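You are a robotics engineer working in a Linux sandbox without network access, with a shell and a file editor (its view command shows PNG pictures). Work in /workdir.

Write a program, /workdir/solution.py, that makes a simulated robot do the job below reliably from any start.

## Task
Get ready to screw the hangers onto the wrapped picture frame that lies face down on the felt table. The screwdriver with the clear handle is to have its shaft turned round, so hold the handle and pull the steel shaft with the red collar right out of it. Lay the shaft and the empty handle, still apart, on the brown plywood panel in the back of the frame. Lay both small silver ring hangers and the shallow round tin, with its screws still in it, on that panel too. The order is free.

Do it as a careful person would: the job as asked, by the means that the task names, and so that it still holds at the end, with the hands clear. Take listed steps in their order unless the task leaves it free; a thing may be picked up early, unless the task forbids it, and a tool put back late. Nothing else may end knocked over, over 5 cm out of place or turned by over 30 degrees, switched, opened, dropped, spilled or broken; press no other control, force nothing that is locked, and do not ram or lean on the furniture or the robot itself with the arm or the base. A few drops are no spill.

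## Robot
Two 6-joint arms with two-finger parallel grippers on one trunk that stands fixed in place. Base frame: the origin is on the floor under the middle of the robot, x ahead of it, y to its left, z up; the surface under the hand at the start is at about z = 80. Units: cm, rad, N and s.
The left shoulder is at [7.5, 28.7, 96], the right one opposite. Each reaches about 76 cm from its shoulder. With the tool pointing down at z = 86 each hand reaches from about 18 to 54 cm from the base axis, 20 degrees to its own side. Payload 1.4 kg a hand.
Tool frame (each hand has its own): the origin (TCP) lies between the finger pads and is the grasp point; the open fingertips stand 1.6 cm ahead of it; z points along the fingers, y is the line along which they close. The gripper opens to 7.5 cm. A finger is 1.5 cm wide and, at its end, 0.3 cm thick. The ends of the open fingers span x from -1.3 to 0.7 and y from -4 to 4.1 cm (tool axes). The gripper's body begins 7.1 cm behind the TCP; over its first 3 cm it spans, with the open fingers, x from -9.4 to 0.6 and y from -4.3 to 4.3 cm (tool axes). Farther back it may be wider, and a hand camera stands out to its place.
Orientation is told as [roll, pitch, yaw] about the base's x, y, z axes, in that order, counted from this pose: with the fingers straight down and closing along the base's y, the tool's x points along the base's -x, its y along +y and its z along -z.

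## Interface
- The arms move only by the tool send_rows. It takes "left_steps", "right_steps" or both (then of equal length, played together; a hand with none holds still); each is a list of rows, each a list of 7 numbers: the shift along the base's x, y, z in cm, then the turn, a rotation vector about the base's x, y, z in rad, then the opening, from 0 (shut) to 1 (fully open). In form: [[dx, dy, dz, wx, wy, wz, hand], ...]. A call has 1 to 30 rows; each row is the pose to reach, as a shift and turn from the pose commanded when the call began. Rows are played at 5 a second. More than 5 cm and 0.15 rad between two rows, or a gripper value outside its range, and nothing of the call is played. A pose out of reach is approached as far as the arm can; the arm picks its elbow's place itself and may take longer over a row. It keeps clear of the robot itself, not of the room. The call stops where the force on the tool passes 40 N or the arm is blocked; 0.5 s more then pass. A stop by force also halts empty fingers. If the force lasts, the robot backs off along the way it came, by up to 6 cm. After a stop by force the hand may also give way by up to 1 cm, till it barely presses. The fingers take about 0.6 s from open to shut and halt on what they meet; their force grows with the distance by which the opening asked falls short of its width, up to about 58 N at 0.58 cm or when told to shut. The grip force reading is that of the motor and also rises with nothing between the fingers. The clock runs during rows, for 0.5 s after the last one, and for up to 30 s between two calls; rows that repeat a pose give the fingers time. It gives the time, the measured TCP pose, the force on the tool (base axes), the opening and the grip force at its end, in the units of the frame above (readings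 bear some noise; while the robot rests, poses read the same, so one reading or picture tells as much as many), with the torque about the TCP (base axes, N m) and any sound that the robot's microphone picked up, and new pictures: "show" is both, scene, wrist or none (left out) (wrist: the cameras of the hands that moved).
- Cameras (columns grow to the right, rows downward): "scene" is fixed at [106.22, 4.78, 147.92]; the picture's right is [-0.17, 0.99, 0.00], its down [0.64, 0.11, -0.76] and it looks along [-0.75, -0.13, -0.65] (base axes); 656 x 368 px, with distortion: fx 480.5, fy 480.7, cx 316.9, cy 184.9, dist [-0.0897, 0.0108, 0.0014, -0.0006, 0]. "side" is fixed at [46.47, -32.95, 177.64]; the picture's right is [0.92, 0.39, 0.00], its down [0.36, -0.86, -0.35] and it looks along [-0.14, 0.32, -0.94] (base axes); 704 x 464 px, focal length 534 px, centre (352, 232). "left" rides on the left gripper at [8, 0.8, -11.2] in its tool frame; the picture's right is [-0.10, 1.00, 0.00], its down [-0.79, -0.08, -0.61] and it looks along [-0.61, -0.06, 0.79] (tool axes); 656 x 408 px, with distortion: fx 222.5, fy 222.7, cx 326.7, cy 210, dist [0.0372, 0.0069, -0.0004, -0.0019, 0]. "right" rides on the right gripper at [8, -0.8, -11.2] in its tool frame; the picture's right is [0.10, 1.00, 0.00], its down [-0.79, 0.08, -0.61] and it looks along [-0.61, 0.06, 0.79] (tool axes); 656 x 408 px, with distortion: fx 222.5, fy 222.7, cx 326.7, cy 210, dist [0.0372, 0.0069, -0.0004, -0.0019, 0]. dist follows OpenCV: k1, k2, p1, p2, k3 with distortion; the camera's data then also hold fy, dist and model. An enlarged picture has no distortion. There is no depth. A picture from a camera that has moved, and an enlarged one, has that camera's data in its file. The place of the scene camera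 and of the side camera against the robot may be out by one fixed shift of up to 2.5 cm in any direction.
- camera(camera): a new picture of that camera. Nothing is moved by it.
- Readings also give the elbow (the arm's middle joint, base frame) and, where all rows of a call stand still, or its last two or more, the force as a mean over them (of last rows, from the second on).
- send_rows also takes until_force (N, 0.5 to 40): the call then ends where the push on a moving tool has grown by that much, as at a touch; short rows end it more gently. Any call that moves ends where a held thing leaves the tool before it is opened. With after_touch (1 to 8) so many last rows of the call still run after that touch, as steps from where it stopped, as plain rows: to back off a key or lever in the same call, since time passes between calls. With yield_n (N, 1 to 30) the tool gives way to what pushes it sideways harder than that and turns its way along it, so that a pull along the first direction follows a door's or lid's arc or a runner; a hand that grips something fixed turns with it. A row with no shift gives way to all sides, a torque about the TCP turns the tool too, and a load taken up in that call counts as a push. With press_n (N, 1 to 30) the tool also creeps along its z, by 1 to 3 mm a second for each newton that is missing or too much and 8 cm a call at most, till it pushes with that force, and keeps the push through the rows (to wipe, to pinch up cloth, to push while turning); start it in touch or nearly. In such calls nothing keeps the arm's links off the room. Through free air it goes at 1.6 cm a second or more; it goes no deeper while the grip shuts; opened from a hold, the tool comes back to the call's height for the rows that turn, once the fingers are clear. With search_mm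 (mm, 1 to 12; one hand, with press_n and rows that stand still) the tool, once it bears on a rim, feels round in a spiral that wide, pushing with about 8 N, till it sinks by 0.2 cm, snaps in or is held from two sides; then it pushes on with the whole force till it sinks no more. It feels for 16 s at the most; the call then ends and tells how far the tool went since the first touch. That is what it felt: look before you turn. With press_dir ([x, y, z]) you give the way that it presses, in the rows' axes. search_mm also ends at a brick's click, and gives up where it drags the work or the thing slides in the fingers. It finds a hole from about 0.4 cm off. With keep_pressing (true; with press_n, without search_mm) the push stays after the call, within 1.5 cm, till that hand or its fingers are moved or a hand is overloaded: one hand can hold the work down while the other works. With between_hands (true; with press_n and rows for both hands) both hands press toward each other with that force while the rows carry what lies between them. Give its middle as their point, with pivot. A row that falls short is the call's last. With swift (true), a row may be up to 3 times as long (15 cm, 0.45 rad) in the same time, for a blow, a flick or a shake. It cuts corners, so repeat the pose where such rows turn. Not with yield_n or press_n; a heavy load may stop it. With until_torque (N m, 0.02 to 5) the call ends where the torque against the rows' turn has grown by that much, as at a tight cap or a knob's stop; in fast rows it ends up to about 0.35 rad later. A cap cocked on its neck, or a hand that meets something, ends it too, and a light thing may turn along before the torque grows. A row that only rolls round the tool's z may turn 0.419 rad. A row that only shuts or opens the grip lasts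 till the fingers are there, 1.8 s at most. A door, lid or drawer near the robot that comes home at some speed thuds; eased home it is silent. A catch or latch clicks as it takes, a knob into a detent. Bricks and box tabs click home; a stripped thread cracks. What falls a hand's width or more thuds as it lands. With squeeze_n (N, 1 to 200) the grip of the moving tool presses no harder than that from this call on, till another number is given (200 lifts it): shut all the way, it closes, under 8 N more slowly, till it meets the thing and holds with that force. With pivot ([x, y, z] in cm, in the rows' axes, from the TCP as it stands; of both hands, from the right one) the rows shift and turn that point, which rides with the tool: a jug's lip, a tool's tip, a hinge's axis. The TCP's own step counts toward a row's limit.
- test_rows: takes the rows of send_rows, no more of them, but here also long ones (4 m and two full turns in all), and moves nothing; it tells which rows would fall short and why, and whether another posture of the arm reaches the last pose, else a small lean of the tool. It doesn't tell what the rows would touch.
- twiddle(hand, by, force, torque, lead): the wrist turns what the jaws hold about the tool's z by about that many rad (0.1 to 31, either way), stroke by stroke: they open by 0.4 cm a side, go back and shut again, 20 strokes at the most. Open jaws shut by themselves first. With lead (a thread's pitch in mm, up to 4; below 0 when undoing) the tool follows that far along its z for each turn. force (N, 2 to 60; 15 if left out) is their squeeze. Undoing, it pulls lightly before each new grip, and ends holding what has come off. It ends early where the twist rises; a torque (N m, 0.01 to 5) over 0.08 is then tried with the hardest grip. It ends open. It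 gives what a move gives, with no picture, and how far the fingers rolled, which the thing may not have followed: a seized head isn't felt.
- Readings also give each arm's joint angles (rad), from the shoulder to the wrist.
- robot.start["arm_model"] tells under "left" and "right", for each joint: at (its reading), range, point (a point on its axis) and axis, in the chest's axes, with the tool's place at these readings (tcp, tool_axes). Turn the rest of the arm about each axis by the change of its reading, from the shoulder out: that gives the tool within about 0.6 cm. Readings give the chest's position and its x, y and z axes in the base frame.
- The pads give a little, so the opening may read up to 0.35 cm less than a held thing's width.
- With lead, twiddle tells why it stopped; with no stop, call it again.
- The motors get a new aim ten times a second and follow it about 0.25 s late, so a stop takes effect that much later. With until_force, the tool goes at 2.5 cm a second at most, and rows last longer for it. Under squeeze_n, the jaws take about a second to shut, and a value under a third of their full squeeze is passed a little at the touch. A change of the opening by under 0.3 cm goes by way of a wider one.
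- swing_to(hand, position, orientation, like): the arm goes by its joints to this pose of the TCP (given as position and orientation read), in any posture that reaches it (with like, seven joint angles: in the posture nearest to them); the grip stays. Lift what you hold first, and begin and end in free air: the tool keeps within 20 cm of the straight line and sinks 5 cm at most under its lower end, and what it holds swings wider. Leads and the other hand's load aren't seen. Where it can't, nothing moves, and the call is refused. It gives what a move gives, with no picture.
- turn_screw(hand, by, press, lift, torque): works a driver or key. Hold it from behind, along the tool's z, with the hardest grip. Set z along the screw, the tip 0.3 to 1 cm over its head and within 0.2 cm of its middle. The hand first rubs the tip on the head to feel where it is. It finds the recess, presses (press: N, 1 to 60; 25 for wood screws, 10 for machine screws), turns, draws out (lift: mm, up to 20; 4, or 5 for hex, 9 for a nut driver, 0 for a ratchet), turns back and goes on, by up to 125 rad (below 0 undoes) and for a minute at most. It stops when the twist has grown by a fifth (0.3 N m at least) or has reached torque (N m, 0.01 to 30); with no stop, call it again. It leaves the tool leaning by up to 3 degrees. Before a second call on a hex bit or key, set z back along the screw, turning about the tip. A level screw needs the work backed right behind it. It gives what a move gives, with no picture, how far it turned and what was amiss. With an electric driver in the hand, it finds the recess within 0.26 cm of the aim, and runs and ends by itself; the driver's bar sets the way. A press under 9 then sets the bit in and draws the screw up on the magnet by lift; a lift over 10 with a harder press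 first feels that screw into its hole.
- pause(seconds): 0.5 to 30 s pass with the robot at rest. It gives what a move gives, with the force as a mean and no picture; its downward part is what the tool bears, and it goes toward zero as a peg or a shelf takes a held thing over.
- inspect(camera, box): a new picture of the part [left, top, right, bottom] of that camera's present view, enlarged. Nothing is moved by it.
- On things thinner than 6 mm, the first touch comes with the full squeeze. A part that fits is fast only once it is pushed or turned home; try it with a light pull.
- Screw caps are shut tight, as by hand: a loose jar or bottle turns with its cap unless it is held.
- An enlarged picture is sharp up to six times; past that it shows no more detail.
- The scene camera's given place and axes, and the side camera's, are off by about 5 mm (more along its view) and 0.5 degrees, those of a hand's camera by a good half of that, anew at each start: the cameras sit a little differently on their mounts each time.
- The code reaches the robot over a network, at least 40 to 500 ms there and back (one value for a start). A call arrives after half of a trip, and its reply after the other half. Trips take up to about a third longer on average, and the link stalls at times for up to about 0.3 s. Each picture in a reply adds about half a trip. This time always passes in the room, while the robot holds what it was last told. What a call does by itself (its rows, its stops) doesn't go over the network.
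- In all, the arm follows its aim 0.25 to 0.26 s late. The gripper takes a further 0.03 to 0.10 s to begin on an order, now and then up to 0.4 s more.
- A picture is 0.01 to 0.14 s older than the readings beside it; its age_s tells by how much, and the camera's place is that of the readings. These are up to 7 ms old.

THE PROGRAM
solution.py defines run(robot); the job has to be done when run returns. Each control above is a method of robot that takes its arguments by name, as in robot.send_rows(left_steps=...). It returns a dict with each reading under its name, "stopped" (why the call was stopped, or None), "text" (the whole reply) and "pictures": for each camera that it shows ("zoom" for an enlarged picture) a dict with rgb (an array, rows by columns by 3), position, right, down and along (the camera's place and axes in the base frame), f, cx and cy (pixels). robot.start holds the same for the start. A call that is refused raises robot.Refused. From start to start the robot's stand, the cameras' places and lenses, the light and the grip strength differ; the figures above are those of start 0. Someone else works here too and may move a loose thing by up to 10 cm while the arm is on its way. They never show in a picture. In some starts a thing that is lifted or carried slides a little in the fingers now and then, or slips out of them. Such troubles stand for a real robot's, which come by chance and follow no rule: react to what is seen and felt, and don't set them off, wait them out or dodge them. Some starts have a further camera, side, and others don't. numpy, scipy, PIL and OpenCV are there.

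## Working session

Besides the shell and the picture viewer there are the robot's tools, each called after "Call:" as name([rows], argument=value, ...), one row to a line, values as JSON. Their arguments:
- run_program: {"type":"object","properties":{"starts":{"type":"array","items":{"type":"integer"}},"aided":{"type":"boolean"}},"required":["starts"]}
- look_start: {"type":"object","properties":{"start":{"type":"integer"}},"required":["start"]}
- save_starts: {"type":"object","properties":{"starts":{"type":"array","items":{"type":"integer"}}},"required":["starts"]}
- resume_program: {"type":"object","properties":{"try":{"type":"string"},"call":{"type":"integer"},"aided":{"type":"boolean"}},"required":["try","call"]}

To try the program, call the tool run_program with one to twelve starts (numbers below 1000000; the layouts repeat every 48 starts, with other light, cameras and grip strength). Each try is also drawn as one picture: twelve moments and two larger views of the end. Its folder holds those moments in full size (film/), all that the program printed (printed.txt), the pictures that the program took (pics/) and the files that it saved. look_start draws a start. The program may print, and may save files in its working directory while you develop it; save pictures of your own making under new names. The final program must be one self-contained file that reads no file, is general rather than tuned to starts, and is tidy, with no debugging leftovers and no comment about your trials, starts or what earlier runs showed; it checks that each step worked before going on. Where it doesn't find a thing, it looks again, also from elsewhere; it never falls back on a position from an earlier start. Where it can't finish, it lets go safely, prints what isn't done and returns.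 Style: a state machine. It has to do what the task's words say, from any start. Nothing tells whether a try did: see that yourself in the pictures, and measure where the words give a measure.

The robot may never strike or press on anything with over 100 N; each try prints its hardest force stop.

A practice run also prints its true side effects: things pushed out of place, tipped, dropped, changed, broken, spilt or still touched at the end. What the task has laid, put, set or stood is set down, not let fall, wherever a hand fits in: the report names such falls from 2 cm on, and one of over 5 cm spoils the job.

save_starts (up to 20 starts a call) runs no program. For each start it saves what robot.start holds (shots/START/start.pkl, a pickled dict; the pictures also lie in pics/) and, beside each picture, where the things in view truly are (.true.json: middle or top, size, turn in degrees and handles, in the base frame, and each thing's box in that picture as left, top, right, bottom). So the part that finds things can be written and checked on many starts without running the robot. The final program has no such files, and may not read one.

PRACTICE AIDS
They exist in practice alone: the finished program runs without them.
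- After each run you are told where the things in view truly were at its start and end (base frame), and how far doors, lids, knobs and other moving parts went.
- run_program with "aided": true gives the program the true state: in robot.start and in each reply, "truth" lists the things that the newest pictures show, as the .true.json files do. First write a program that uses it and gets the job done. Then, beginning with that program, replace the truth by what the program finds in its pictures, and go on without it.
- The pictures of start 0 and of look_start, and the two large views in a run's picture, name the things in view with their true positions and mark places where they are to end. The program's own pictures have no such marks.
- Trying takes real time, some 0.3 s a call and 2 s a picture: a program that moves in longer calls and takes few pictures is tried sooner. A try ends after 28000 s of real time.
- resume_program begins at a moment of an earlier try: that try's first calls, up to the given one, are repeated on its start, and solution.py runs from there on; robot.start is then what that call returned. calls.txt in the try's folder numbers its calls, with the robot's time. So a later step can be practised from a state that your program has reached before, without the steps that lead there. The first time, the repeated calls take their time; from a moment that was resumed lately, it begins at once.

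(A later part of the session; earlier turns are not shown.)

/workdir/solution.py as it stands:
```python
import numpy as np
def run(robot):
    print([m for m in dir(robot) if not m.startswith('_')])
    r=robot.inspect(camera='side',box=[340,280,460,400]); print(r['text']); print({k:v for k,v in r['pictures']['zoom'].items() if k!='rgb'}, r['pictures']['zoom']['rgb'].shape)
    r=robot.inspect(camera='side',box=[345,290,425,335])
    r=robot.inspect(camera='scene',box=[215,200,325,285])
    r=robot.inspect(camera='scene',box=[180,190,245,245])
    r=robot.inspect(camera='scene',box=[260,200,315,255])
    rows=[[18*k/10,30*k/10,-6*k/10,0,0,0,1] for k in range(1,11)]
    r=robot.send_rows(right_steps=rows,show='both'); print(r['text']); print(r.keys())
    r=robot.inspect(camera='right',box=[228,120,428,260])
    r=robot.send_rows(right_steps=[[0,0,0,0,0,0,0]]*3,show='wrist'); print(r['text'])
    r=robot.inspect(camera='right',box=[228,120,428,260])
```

View /workdir/view/a.png

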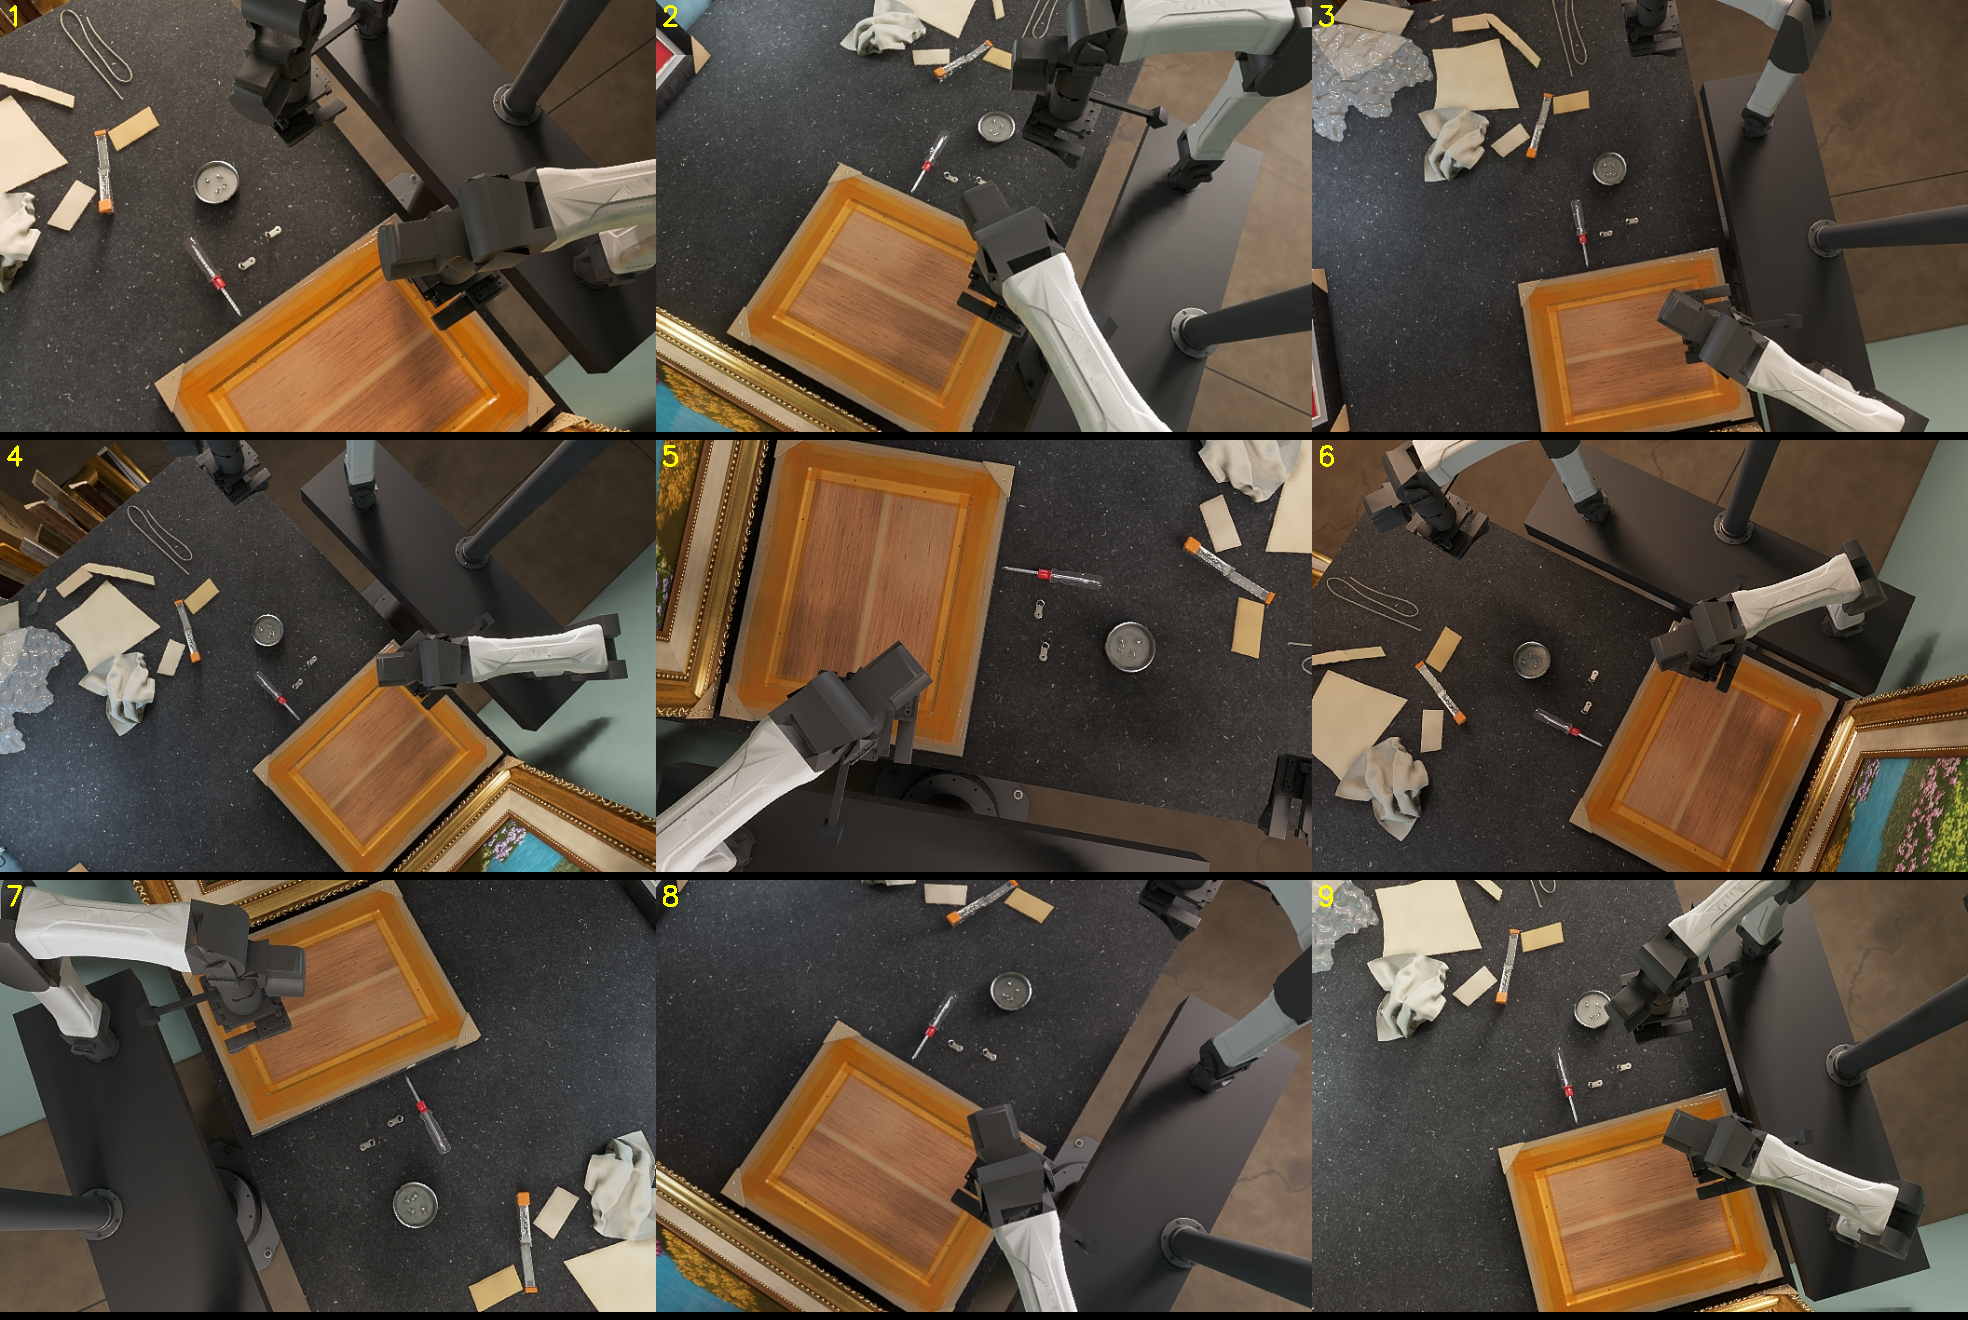

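Call:
run_program(starts=[0], aided=true)

```text
start 0: the program ran to its end; ended at 5 s after 9 calls; force stops 0; side effects: none; picture: runs/002_start0/film.png
truly, at the start (base frame, cm): screwdriver middle [52.9, -16.4, 81.2], turned 3.0 degrees; frame back top [45.0, 17.5, 82.1], turned -90.0 degrees; picture hanger middle [46.9, -11.0, 80.7], turned 0.0 degrees; picture hanger middle [39.9, -13.0, 80.7], turned 0.0 degrees; screw tin middle [43.0, -27.0, 80.7], turned -90.0 degrees; wrapped picture frame middle [45.0, 17.5, 81.3], turned -90.0 degrees; cardboard strip middle [49.9, -46.5, 80.1], turned -90.0 degrees; wood screw middle [41.8, -27.6, 80.6], turned 25.0 degrees; wood screw middle [44.2, -28.8, 80.6], turned -179.0 degrees; hanging cord middle [47.2, -66.7, 80.2]; stapler base middle [56.7, -46.5, 80.2], turned to 0.1 degrees (shut 170.0, open 0.0); screwdriver shaft middle [52.8, -11.0, 81.1], turned 3.0 degrees; stapler middle [60.3, -37.6, 80.5], turned 68.0 degrees; stapler handle middle [61.0, -35.9, 82.2], turned to -0.0 degrees (shut 0.0, open 8.0)
truly, at the end (base frame, cm): screwdriver middle [52.9, -16.4, 81.2], turned 3.0 degrees; frame back top [45.0, 17.5, 82.1], turned -90.0 degrees; picture hanger middle [46.9, -11.0, 80.7], turned 0.0 degrees; picture hanger middle [39.9, -13.0, 80.7], turned 0.0 degrees; screw tin middle [43.0, -27.0, 80.7], turned -90.0 degrees; wood screw middle [43.5, -25.8, 80.6], turned 102.0 degrees; wood screw middle [42.4, -25.5, 80.6], turned -50.0 degrees; wood screw middle [41.8, -27.6, 80.6], turned 25.0 degrees; wood screw middle [44.2, -28.8, 80.6], turned -179.0 degrees; screwdriver shaft middle [52.8, -11.0, 81.1], turned 3.0 degrees; stapler handle middle [61.0,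 -35.9, 82.2], turned to -0.0 degrees (shut 0.0, open 8.0); wrapped picture frame middle [45.0, 17.5, 81.3], turned -90.0 degrees; stapler middle [60.3, -37.6, 80.5], turned 68.0 degrees; cardboard strip middle [49.9, -46.5, 80.1], turned -90.0 degrees; stapler base middle [56.7, -46.5, 80.2], turned to 0.1 degrees (shut 170.0, open 0.0); cardboard strip middle [67.0, -39.3, 80.1], turned -90.0 degrees
truly, parts that move: stapler base turns from 170 (shut) to 0 (open) degrees: 0.1 at the start, 0.1 to 0.1 on the way, 0.1 at the end; stapler handle turns from 0 (shut) to 8 (open) degrees: -0 at the start, -0 to -0 on the way, -0 at the end
['Refused', 'start']
3.87 times; it has an f, cx and cy of its own
{'position': array([ 46.47, -32.95, 177.64]), 'right': array([0.9224, 0.3862, 0.    ]), 'down': array([ 0.3616, -0.8638, -0.3508]), 'along': array([-0.1355,  0.3236, -0.9364]), 'f': 2065.6, 'cx': 166.4, 'cy': -185.6, 'age_s': 0.054} (464, 704, 3)
time: 3.2
left_position: [25.61, 9.28, 101.84]
left_orientation: [-0.009, 0.0, -0.002]
left_ft_force: [0.8, 0.4, -0.4]
left_torque: [-0.01, -0.01, 0.02]
left_grip_width: 7.5
left_grasp_force: 0.1
left_joint angles: [0.709, 0.178, 0.0, 1.48, 1.48, 1.564, 0.707]
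left_elbow: [11.11, 25.59, 122.13]
right_position: [43.0, -17.83, 95.85]
right_orientation: [0.0, -0.007, 0.0]
right_ft_force: [-9.6, -3.2, -2.8]
right_torque: [0.05, -0.04, 0.03]
right_grip_width: 7.53
right_grasp_force: 0.1
right_joint angles: [0.286, 0.649, 0.0, 1.047, 1.438, 1.573, 0.286]
right_elbow: [23.34, -25.09, 117.12]
right joints allow a turn about the tool's z of: [1.745, -2.443]
chest position: [0.0, -0.0, 95.99]
chest axes: [[1.0, 0.0, 0.0], [0.0, 1.0, 0.0], [0.0, 0.0, 1.0]]
dict_keys(['stopped', 'text', 'time', 'left_position', 'left_orientation', 'left_ft_force', 'left_torque', 'left_grip_width', 'left_grasp_force', 'left_joint angles', 'left_elbow', 'right_position', 'right_orientation', 'right_ft_force', 'right_torque', 'right_grip_width', 'right_grasp_force', 'right_joint angles', 'right_elbow', "right joints allow a turn about the tool's z of", 'chest position', 'chest axes', 'truth', 'pictures'])
time: 5.0
left_position: [25.61, 9.28, 101.84]
left_orientation: [-0.009, 0.0, -0.002]
left_ft_force: [0.4, -0.8, 0.3]
left_mean force: [0.22, -0.12, 0.08]
left_torque: [0.01, 0.04, -0.03]
left_grip_width: 7.5
left_grasp_force: 0.0
left_joint angles: [0.709, 0.178, 0.0, 1.48, 1.48, 1.564, 0.707]
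left_elbow: [11.11, 25.59, 122.13]
right_position: [43.08, -17.81, 95.71]
right_orientation: [-0.002, -0.005, 0.002]
right_ft_force: [-5.6, -1.9, -1.9]
right_mean force: [-6.31, -1.78, -2.3]
right_torque: [0.05, -0.02, -0.01]
right_grip_width: 0.01
right_grasp_force: 44.3
right_joint angles: [0.286, 0.654, 0.0, 1.044, 1.438, 1.573, 0.286]
right_elbow: [23.25, -25.01, 117.33]
right joints allow a turn about the tool's z of: [1.745, -2.443]
chest position: [0.0, -0.0, 95.99]
chest axes: [[1.0, 0.0, 0.0], [0.0, 1.0, 0.0], [0.0, 0.0, 1.0]]
```

```bash
cd /workdir; ls -R runs | head -60; cat runs/002_start0/calls.txt; cat > dev/tile.py <<'E'
import sys,cv2,numpy as np
out=sys.argv[1]; n=int(sys.argv[2]); fs=sys.argv[3:]
ims=[cv2.imread(f) for f in fs]
H=max(i.shape[0] for i in ims); W=max(i.shape[1] for i in ims)
cs=[]
for f,i in zip(fs,ims):
    c=np.zeros((H,W,3),np.uint8); c[:i.shape[0],:i.shape[1]]=i
    cv2.putText(c,f.split('/')[-1][:-4],(5,20),0,0.6,(0,255,255),2); cs.append(c)
while len(cs)%n: cs.append(cs[0]*0)
cv2.imwrite(out,np.vstack([np.hstack(cs[k:k+n]) for k in range(0,len(cs),n)]))
E
python3 dev/tile.py view/a.png 3 $(ls runs/002_start0/pics/*.png | grep -v 000_)
```

```text
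runs:
002_start0

runs/002_start0:
calls.txt
film
film.png
pics
printed.txt
solution.py

runs/002_start0/film:
00_0s.png
01_0s.png
02_0s.png
03_3s.png
04_3s.png
05_3s.png
06_3s.png
07_3s.png
08_3s.png
09_5s.png
10_5s.png
11_5s.png

runs/002_start0/pics:
000_left.json
000_left.png
000_right.json
000_right.png
000_scene.json
000_scene.png
000_side.json
000_side.png
001_zoom.json
001_zoom.png
002_zoom.json
002_zoom.png
003_zoom.json
003_zoom.png
004_zoom.json
004_zoom.png
005_zoom.json
005_zoom.png
006_right.json
006_right.png
006_scene.json
006_scene.png
007_zoom.json
007_zoom.png
008_right.json
008_right.png
009_zoom.json
009_zoom.png
1 0.1 s inspect
2 0.2 s inspect
3 0.3 s inspect
4 0.5 s inspect
5 0.6 s inspect
6 3.2 s send_rows
7 3.4 s inspect
8 5.0 s send_rows
9 5.1 s inspect
```

View /workdir/view/a.png

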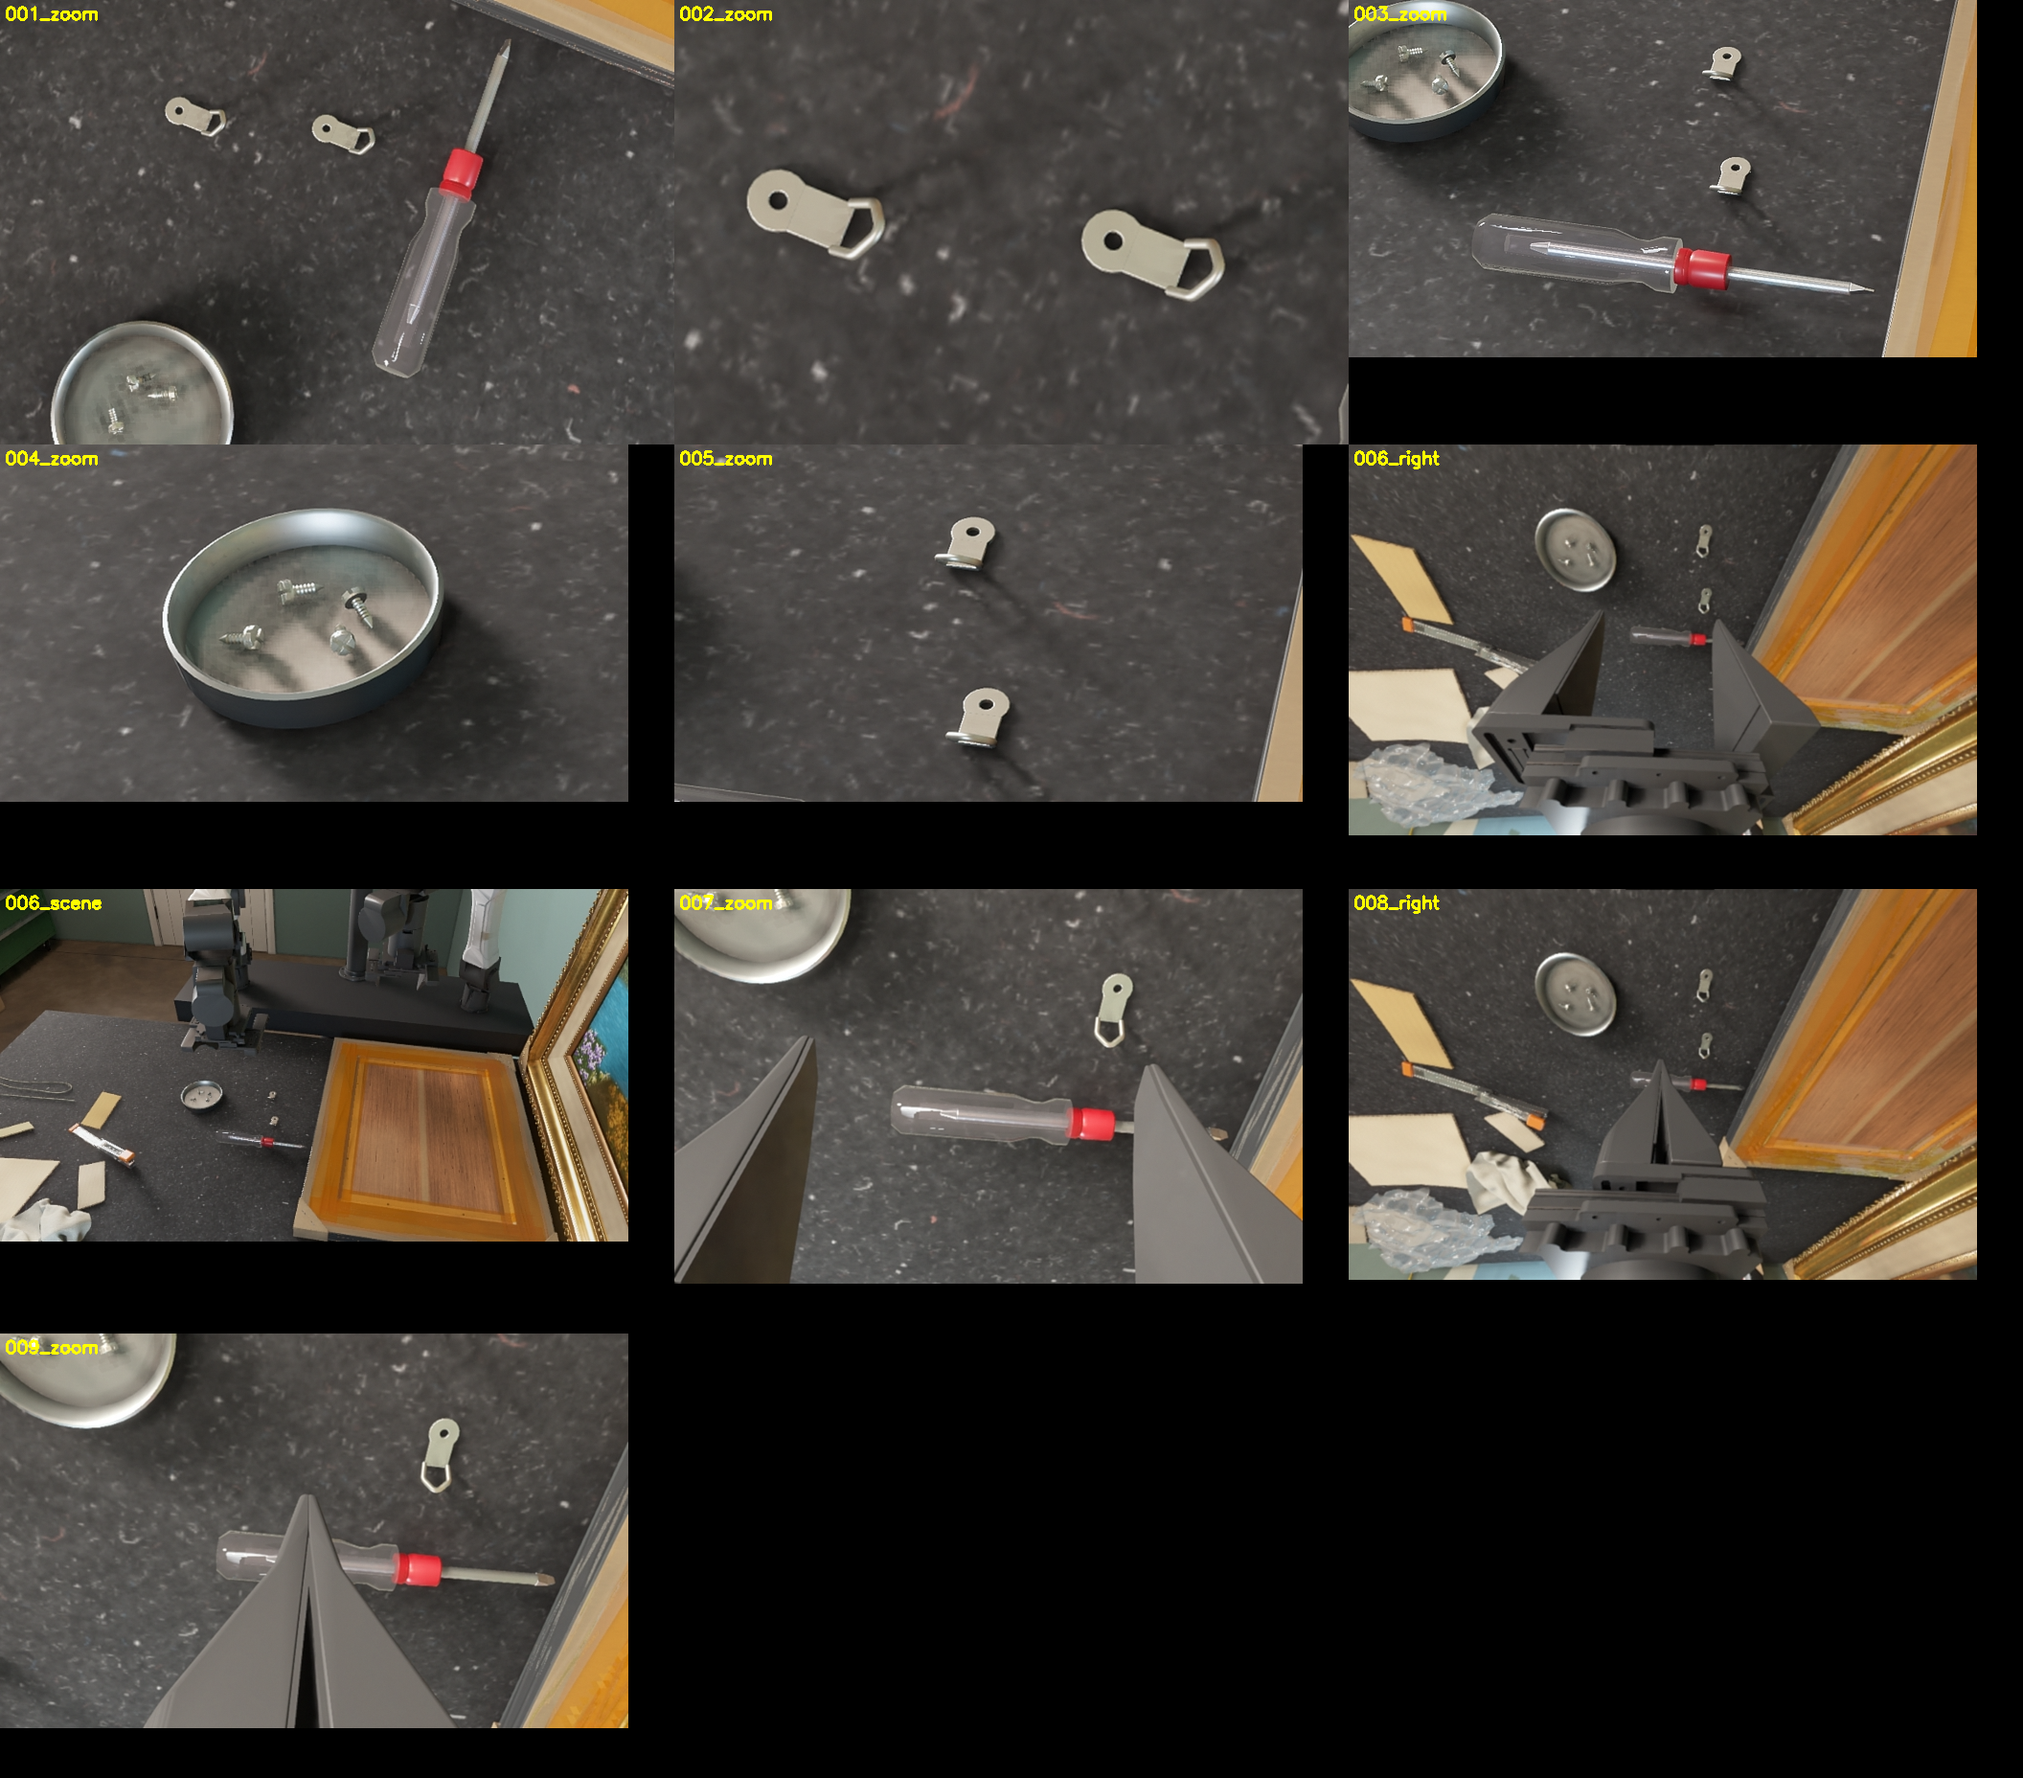

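```bash
cd /workdir; cat > dev/kin.py <<'E'
import numpy as np
from scipy.spatial.transform import Rotation as Rot
DOWN=np.diag([-1.,1,-1])
def rv(v): return Rot.from_rotvec(v).as_matrix()
def logr(R): return Rot.from_matrix(R).as_rotvec()
def ori(yaw=0,lean=0,roll=0):
    d=np.radians
    return rv([0,0,d(yaw)])@rv([d(roll),0,0])@rv([0,-d(lean),0])@DOWN
class Kin:
    def __init__(s,m,chest=(0,0,96)):
        k=[0,1,3,4,5,6]
        s.q0=np.array(m['at'])[k]; s.rng=np.array(m['range'])[k]
        s.pt=np.array(m['point'])[k]+chest; s.ax=np.array(m['axis'])[k]; s.ax/=np.linalg.norm(s.ax,axis=1)[:,None]
        s.p0=np.array(m['tcp'])+chest; s.R0=Rot.from_matrix(np.array(m['tool_axes']).T).as_matrix()
    def fk(s,q):
        R=np.eye(3);t=np.zeros(3);P=[];A=[]
        for i in range(6):
            P.append(R@s.pt[i]+t);A.append(R@s.ax[i])
            Ri=rv(s.ax[i]*(q[i]-s.q0[i])); t=t+R@(s.pt[i]-Ri@s.pt[i]); R=R@Ri
        p=R@s.p0+t;P=np.array(P);A=np.array(A)
        J=np.vstack([np.cross(A,p-P).T,A.T])
        return p,R@s.R0,J,P
    def ik(s,p,R,q=None):
        q=(s.q0 if q is None else q).copy(); W=np.array([1,1,1,20,20,20.])
        for it in range(80):
            p1,R1,J,_=s.fk(q); e=np.r_[p-p1,logr(R@R1.T)]*W
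            if np.linalg.norm(e)<0.01: break
            J=J*W[:,None]; dq=np.linalg.solve(J.T@J+1.0*np.eye(6),J.T@e); dq*=min(1,0.3/np.abs(dq).max())
            q=np.clip(q+dq,s.rng[:,0],s.rng[:,1])
        return q,np.linalg.norm(e)
E
cat > dev/k1.py <<'E'
import pickle,sys; sys.path.insert(0,'dev')
from kin import *
np.set_printoptions(precision=2,suppress=True,linewidth=150)
s=pickle.load(open('shots/0/start.pkl','rb'))
K={h:Kin(s['arm_model'][h]) for h in('left','right')}
def t(h,p,**k):
    q,e=K[h].ik(np.array(p,float),ori(**k)); print(h,p,k,'q',q,'err %.2f'%e)
for yaw in (90,-90):
  for lean in(0,15,25,-15):
    for roll in(0,10,20):
        t('right',(57.9,-11.4,81.6),yaw=yaw,lean=lean,roll=-roll*np.sign(yaw))
for lean in(15,20,25,30,35):
    for p in[(37,14,84),(44,14,84),(50,14,84),(37,20,84)]:
        t('right',p,yaw=np.degrees(np.arctan2(p[1]+30,p[0]-6)).round(),lean=lean)
E
python3 dev/k1.py
```

```text
right (57.9, -11.4, 81.6) {'yaw': 90, 'lean': 0, 'roll': np.int64(0)} q [ 0.42  1.47  0.09  1.54  1.57 -1.16] err 3.07
right (57.9, -11.4, 81.6) {'yaw': 90, 'lean': 0, 'roll': np.int64(-10)} q [ 0.44  1.39  0.24  1.35  1.64 -1.14] err 0.12
right (57.9, -11.4, 81.6) {'yaw': 90, 'lean': 0, 'roll': np.int64(-20)} q [ 0.46  1.03  0.99  0.8   1.72 -1.13] err 0.00
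right (57.9, -11.4, 81.6) {'yaw': 90, 'lean': 15, 'roll': np.int64(0)} q [ 0.34  1.44  0.11  1.48  1.33 -1.21] err 1.47
right (57.9, -11.4, 81.6) {'yaw': 90, 'lean': 15, 'roll': np.int64(-10)} q [ 0.36  1.09  0.83  0.97  1.39 -1.21] err 0.00
right (57.9, -11.4, 81.6) {'yaw': 90, 'lean': 15, 'roll': np.int64(-20)} q [ 0.38  0.9   1.23  0.59  1.45 -1.21] err 0.00
right (57.9, -11.4, 81.6) {'yaw': 90, 'lean': 25, 'roll': np.int64(0)} q [ 0.29  1.38  0.24  1.37  1.15 -1.25] err 0.32
right (57.9, -11.4, 81.6) {'yaw': 90, 'lean': 25, 'roll': np.int64(-10)} q [ 0.31  1.01  0.99  0.84  1.21 -1.25] err 0.00
right (57.9, -11.4, 81.6) {'yaw': 90, 'lean': 25, 'roll': np.int64(-20)} q [ 0.33  0.85  1.34  0.49  1.26 -1.25] err 0.00
right (57.9, -11.4, 81.6) {'yaw': 90, 'lean': -15, 'roll': np.int64(0)} q [ 0.48  1.51  0.07  1.54  1.81 -1.11] err 4.32
right (57.9, -11.4, 81.6) {'yaw': 90, 'lean': -15, 'roll': np.int64(-10)} q [ 0.5   1.44  0.21  1.42  1.88 -1.07] err 2.28
right (57.9, -11.4, 81.6) {'yaw': 90, 'lean': -15, 'roll': np.int64(-20)} q [ 0.53  1.33  0.46  1.18  1.97 -1.03] err 0.00
right (57.9, -11.4, 81.6) {'yaw': -90, 'lean': 0, 'roll': np.int64(0)} q [0.27 1.46 0.08 1.54 1.57 1.84] err 0.84
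right (57.9, -11.4, 81.6) {'yaw': -90, 'lean': 0, 'roll': np.int64(10)} q [0.28 1.05 0.92 1.01 1.62 1.85] err 0.00
right (57.9, -11.4, 81.6) {'yaw': -90, 'lean': 0, 'roll': np.int64(20)} q [0.3  0.87 1.29 0.64 1.67 1.85] err 0.00
right (57.9, -11.4, 81.6) {'yaw': -90, 'lean': 15, 'roll': np.int64(0)} q [0.34 1.33 0.33 1.44 1.82 1.92] err 3.80
right (57.9, -11.4, 81.6) {'yaw': -90, 'lean': 15, 'roll': np.int64(10)} q [0.36 1.2  0.6  1.28 1.88 1.95] err 0.01
right (57.9, -11.4, 81.6) {'yaw': -90, 'lean': 15, 'roll': np.int64(20)} q [0.39 0.95 1.11 0.85 1.94 1.96] err 0.00
right (57.9, -11.4, 81.6) {'yaw': -90, 'lean': 25, 'roll': np.int64(0)} q [0.39 1.31 0.39 1.42 1.97 1.98] err 4.68
right (57.9, -11.4, 81.6) {'yaw': -90, 'lean': 25, 'roll': np.int64(10)} q [0.42 1.45 0.11 1.54 2.04 2.03] err 0.87
right (57.9, -11.4, 81.6) {'yaw': -90, 'lean': 25, 'roll': np.int64(20)} q [0.44 1.07 0.9  1.06 2.11 2.05] err 0.00
right (57.9, -11.4, 81.6) {'yaw': -90, 'lean': -15, 'roll': np.int64(0)} q [0.19 1.27 0.53 1.29 1.31 1.77] err 0.01
right (57.9, -11.4, 81.6) {'yaw': -90, 'lean': -15, 'roll': np.int64(10)} q [0.2  1.01 1.07 0.84 1.35 1.77] err 0.00
right (57.9, -11.4, 81.6) {'yaw': -90, 'lean': -15, 'roll': np.int64(20)} q [0.21 0.87 1.38 0.5  1.39 1.77] err 0.00
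right (37, 14, 84) {'yaw': np.float64(55.0), 'lean': 15} q [ 0.96  1.23  0.44  1.21  1.57 -0.  ] err 0.01
right (44, 14, 84) {'yaw': np.float64(49.0), 'lean': 15} q [0.86 1.39 0.15 1.29 1.57 0.  ] err 3.04
right (50, 14, 84) {'yaw': np.float64(45.0), 'lean': 15} q [ 0.79  1.43  0.1   1.25  1.57 -0.  ] err 6.01
right (37, 20, 84) {'yaw': np.float64(58.0), 'lean': 15} q [1.02 1.28 0.38 1.16 1.57 0.  ] err 3.55
right (37, 14, 84) {'yaw': np.float64(55.0), 'lean': 20} q [ 0.96  1.03  0.85  0.92  1.57 -0.  ] err 0.00
right (44, 14, 84) {'yaw': np.float64(49.0), 'lean': 20} q [0.86 1.42 0.07 1.27 1.57 0.  ] err 1.44
right (50, 14, 84) {'yaw': np.float64(45.0), 'lean': 20} q [ 0.79  1.46  0.03  1.22  1.57 -0.  ] err 4.30
right (37, 20, 84) {'yaw': np.float64(58.0), 'lean': 20} q [1.02 1.24 0.46 1.05 1.57 0.  ] err 1.86
right (37, 14, 84) {'yaw': np.float64(55.0), 'lean': 25} q [ 0.96  0.91  1.08  0.71  1.57 -0.  ] err 0.00
right (44, 14, 84) {'yaw': np.float64(49.0), 'lean': 25} q [0.86 1.23 0.47 1.01 1.57 0.  ] err 0.01
right (50, 14, 84) {'yaw': np.float64(45.0), 'lean': 25} q [ 0.79  1.44  0.07  1.14  1.57 -0.  ] err 2.82
right (37, 20, 84) {'yaw': np.float64(58.0), 'lean': 25} q [1.02 1.35 0.24 1.11 1.57 0.  ] err 0.23
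right (37, 14, 84) {'yaw': np.float64(55.0), 'lean': 30} q [ 0.96  0.82  1.27  0.53  1.57 -0.  ] err 0.00
right (44, 14, 84) {'yaw': np.float64(49.0), 'lean': 30} q [0.86 1.04 0.86 0.72 1.57 0.  ] err 0.00
right (50, 14, 84) {'yaw': np.float64(45.0), 'lean': 30} q [ 0.79  1.41  0.14  1.05  1.57 -0.  ] err 1.30
right (37, 20, 84) {'yaw': np.float64(58.0), 'lean': 30} q [1.02 1.09 0.76 0.76 1.57 0.  ] err 0.00
right (37, 14, 84) {'yaw': np.float64(55.0), 'lean': 35} q [ 0.96  0.75  1.42  0.35  1.57 -0.  ] err 0.00
right (44, 14, 84) {'yaw': np.float64(49.0), 'lean': 35} q [0.86 0.94 1.09 0.51 1.57 0.  ] err 0.00
right (50, 14, 84) {'yaw': np.float64(45.0), 'lean': 35} q [ 0.79  1.23  0.53  0.77  1.57 -0.  ] err 0.00
right (37, 20, 84) {'yaw': np.float64(58.0), 'lean': 35} q [1.02 0.98 1.02 0.54 1.57 0.  ] err 0.00
```

```bash
cd /workdir; cat > dev/base.py <<'E'
import pickle,time
class Rb:
    def __init__(s,robot):
        s.r=robot; s.last=robot.start; s.log=[]; s.grip={'left':1.,'right':1.}
    def rec(s,tag,r):
        s.log.append((tag,r))
        if 'right_position' in r: s.last=r
        return r
    def pose(s,h):
        return np.array(s.last[h+'_position']),Rot.from_euler('xyz',s.last[h+'_orientation']).as_matrix()@DOWN
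    def rows(s,h,p,R,g,n):
        p0,R0=s.pose(h); d=np.zeros(3) if p is None else np.array(p)-p0; w=np.zeros(3) if R is None else logr(R@R0.T)
        g=s.grip[h] if g is None else g; s.grip[h]=g
        return [list(d*k/n)+list(w*k/n)+[g] for k in range(1,n+1)]
    def need(s,h,p,R,v):
        p0,R0=s.pose(h); d=0 if p is None else np.linalg.norm(np.array(p)-p0); w=0 if R is None else np.linalg.norm(logr(R@R0.T))
        return int(min(28,max(1,np.ceil(max(d/v,w/0.12)))))
    def go(s,h,p=None,R=None,g=None,v=3.,tag='go',hold=1,**k):
        rows=s.rows(h,p,R,g,s.need(h,p,R,v)); rows+=[rows[-1]]*hold
        r=s.rec(tag,s.r.send_rows(**{h+'_steps':rows},**k)); s.say(tag,h); return r
    def say(s,tag,h):
        r=s.last
        print(len(s.log),tag,h,r['time'],r[h+'_position'],np.round(np.degrees(r[h+'_orientation']),1),'F',r[h+'_ft_force'],'w',r[h+'_grip_width'],r[h+'_grasp_force'],r['stopped'] or '')
    def save(s):
        pickle.dump((s.r.start,s.log),open('log.pkl','wb'))
E
cat > dev/e1.py <<'E'
def run(robot):
    b=Rb(robot)
    b.go('left',(22,22,108),ori(-10,0)); b.go('right',(22,-42,106),ori(0,0))
    b.rec('scene',robot.camera(camera='scene')); b.rec('side',robot.camera(camera='side'))
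    for box in ([230,250,460,402],[260,150,490,302],[340,300,570,452],[400,100,630,252]):
        b.rec('z',robot.inspect(camera='side',box=box))
    for box in ([150,160,370,284],[150,245,370,368],[340,150,560,274],[340,245,560,368]):
        b.rec('z',robot.inspect(camera='scene',box=box))
    P=[((35,-25,100),(0,0,0)),((35,-12,100),(0,0,0)),((45,-12,100),(0,0,0)),((45,-25,100),(0,0,0)),((45,-25,92),(0,0,0)),((45,-12,92),(0,15,0)),
       ((45,-12,92),(0,30,0)),((47,-11,87),(0,30,0)),((47,-11,85),(0,30,0)),((47,-11,87),(0,30,0)),((45,-11,87),(0,30,0)),((47,-11,87),(0,30,0)),((47,-13,87),(0,30,0)),((47,-11,87),(0,30,0)),((47,-9,87),(0,30,0)),((47,-11,87),(0,30,0)),
       ((47,-20,92),(45,25,0)),((53,-16,92),(90,25,-10)),((53,-16,87),(90,25,-10)),((45,-15,92),(45,10,0)),((43,-23,88),(0,25,0)),((43,-23,88),(-40,10,0)),((40,-10,92),(0,0,45)),((40,0,92),(30,15,0)),((40,14,90),(52,30,0)),((42,17,87),(52,30,0)),((30,-25,100),(0,0,0))]
    for p,o in P: b.go('right',p,ori(*o),tag='R',show='wrist')
    b.go('right',(22,-42,106),ori(0,0))
    for p,o in [((35,10,100),(-20,0,0)),((35,0,98),(-40,15,0)),((40,-5,92),(-40,25,0)),((40,0,92),(0,0,-45)),((45,10,92),(0,0,-45)),((45,20,90),(0,0,0))]:
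        b.go('left',p,ori(*o),tag='L',show='wrist')
    b.save()
E
cat dev/kin.py dev/base.py dev/e1.py > solution.py
```

```text
(no output)
```

Call:
run_program(starts=[0])

```text
start 0: the program ran to its end; ended at 60 s after 46 calls; force stops 0; side effects: none; picture: runs/003_start0/film.png
truly, at the start (base frame, cm): screwdriver middle [52.9, -16.4, 81.2], turned 3.0 degrees; frame back top [45.0, 17.5, 82.1], turned -90.0 degrees; picture hanger middle [46.9, -11.0, 80.7], turned 0.0 degrees; picture hanger middle [39.9, -13.0, 80.7], turned 0.0 degrees; screw tin middle [43.0, -27.0, 80.7], turned -90.0 degrees; wrapped picture frame middle [45.0, 17.5, 81.3], turned -90.0 degrees; cardboard strip middle [49.9, -46.5, 80.1], turned -90.0 degrees; wood screw middle [41.8, -27.6, 80.6], turned 25.0 degrees; wood screw middle [44.2, -28.8, 80.6], turned -179.0 degrees; hanging cord middle [47.2, -66.7, 80.2]; stapler base middle [56.7, -46.5, 80.2], turned to 0.1 degrees (shut 170.0, open 0.0); screwdriver shaft middle [52.8, -11.0, 81.1], turned 3.0 degrees; stapler middle [60.3, -37.6, 80.5], turned 68.0 degrees; stapler handle middle [61.0, -35.9, 82.2], turned to -0.0 degrees (shut 0.0, open 8.0)
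truly, at the end (base frame, cm): screwdriver middle [52.9, -16.4, 81.2], turned 3.0 degrees; frame back top [45.0, 17.5, 82.1], turned -90.0 degrees; picture hanger middle [46.9, -11.0, 80.7], turned 0.0 degrees; picture hanger middle [39.9, -13.0, 80.7], turned 0.0 degrees; screw tin middle [43.0, -27.0, 80.7], turned -90.0 degrees; wrapped picture frame middle [45.0, 17.5, 81.3], turned -90.0 degrees; screwdriver shaft middle [52.8, -11.0, 81.1], turned 3.0 degrees; cardboard strip middle [49.9, -46.5, 80.1], turned -90.0 degrees; stapler base middle [56.7, -46.5, 80.2], turned to 0.1 degrees (shut 170.0, open 0.0); stapler handle middle [61.0, -35.9, 82.2], turned to -0.0 degrees (shut 0.0, open 8.0); stapler middle [60.3, -37.6, 80.5], turned 68.0 degrees; hanging cord middle [47.2, -66.7, 80.2]
truly, parts that move: stapler base turns from 170 (shut) to 0 (open) degrees: 0.1 at the start, 0.1 to 0.1 on the way, 0.1 at the end; stapler handle turns from 0 (shut) to 8 (open) degrees: -0 at the start, -0 to -0 on the way, -0 at the end
0.0 
19 R right 14.7 [45.14, -12.1, 92.14] [  0.1 -30.2  -0.2] F [4.6, 1.8, 0.9] w 7.53 0.1 
20 R right 16.2 [47.16, -10.94, 88.05] [  0.7 -31.4  -0.5] F [1.4, -0.4, 0.4] w 7.53 0.0 
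21 R right 17.4 [46.94, -11.02, 84.85] [ -0.4 -29.9   0.1] F [-2.4, -2.1, 1.0] w 7.53 0.0 
22 R right 18.5 [46.52, -11.28, 85.54] [ -1.2 -28.4   0.6] F [0.4, 0.1, -2.9] w 7.53 0.1 
23 R right 19.5 [45.59, -10.75, 87.74] [  0.7 -30.9  -0.3] F [4.1, 0.8, 0.3] w 7.53 0.1 
24 R right 20.5 [46.69, -10.89, 87.43] [  0.6 -30.7  -0.3] F [-7.9, -3.6, -0.1] w 7.53 0.1 
25 R right 21.6 [47.18, -13.0, 86.87] [ -0.2 -29.9   0.1] F [-4.5, -1.6, 0.3] w 7.53 0.1 
26 R right 22.6 [46.88, -11.11, 87.13] [  0.2 -29.9   0.1] F [-4.9, -2.9, 0.1] w 7.53 0.1 
27 R right 23.6 [47.01, -9.03, 86.87] [  0.3 -29.9   0.1] F [-5.1, -3.4, -0.7] w 7.53 0.1 
28 R right 24.6 [46.79, -10.9, 86.05] [ -1.  -28.8   0.1] F [4.1, 2.3, -1.7] w 7.53 0.1 
29 R right 26.9 [47.11, -20.0, 92.51] [  0.5 -25.5  44.6] F [-4.3, 0.6, -2.7] w 7.53 0.1 
30 R right 29.1 [53.21, -16.3, 92.56] [-11.7 -24.8  94.7] F [-5.7, -1.1, -0.6] w 7.53 0.1 
31 R right 30.3 [53.17, -15.81, 87.38] [-11.3 -24.8  95. ] F [0.7, 0.3, 1.9] w 7.53 0.1 
32 R right 32.7 [44.58, -15.07, 90.69] [ 1.7 -9.1 44.8] F [0.7, -0.4, -1.5] w 7.53 0.1 
33 R right 35.0 [43.12, -22.73, 88.47] [ -0.7 -25.2   0.5] F [4.5, 1.2, -0.8] w 7.53 0.0 
34 R right 37.2 [42.99, -23.09, 88.34] [ -0.3 -11.  -39.7] F [-4.8, -0.5, -0.2] w 7.53 0.0 
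35 R right 40.0 [40.07, -10.16, 91.94] [44.3  0.6 -0.6] F [-4.3, -1.2, -0.3] w 7.53 0.0 
36 R right 42.5 [39.96, 0.18, 92.15] [  0.7 -15.   29.9] F [-3.3, -2.4, -1.2] w 7.53 0.1 
37 R right 43.5 [39.9, 4.58, 91.54] [  0.8 -19.5  37.2] F [-6.7, -6.6, -1.7] w 7.53 0.1 
38 R right 44.3 [39.99, 4.72, 91.41] [  0.8 -19.5  37.2] F [-3.8, -4.4, -1.1] w 7.53 0.1 
39 R right 47.3 [30.36, -24.75, 99.73] [ 0.  -0.3  0.2] F [2.1, 0.0, 0.9] w 7.53 0.0 
40 go right 49.0 [25.34, -35.16, 103.14] [-0.4  0.1  0.3] F [2.4, -0.2, 0.4] w 7.53 0.0 
41 L left 50.6 [34.73, 9.97, 100.23] [ -0.2  -0.5 -20.2] F [-6.7, 3.2, -3.5] w 7.5 0.1 
42 L left 52.2 [35.11, 0.02, 98.34] [ -0.3 -15.  -39.2] F [0.1, -0.2, 1.0] w 7.5 0.0 
43 L left 53.9 [40.08, -4.86, 92.07] [  0.  -24.9 -39.9] F [-2.5, 2.3, 0.7] w 7.5 0.0 
44 L left 56.5 [39.94, -0.15, 90.96] [-44.4   0.1  -1.1] F [5.7, -2.2, -0.1] w 7.5 0.0 
45 L left 58.1 [44.95, 10.08, 92.56] [-44.9  -0.7   0.4] F [-5.4, -0.2, -0.5] w 7.5 0.1 
46 L left 60.3 [45.1, 20.11, 90.23] [-0.9 -0.2  0.2] F [-5.3, 1.1, 0.1] w 7.5 0.0
```

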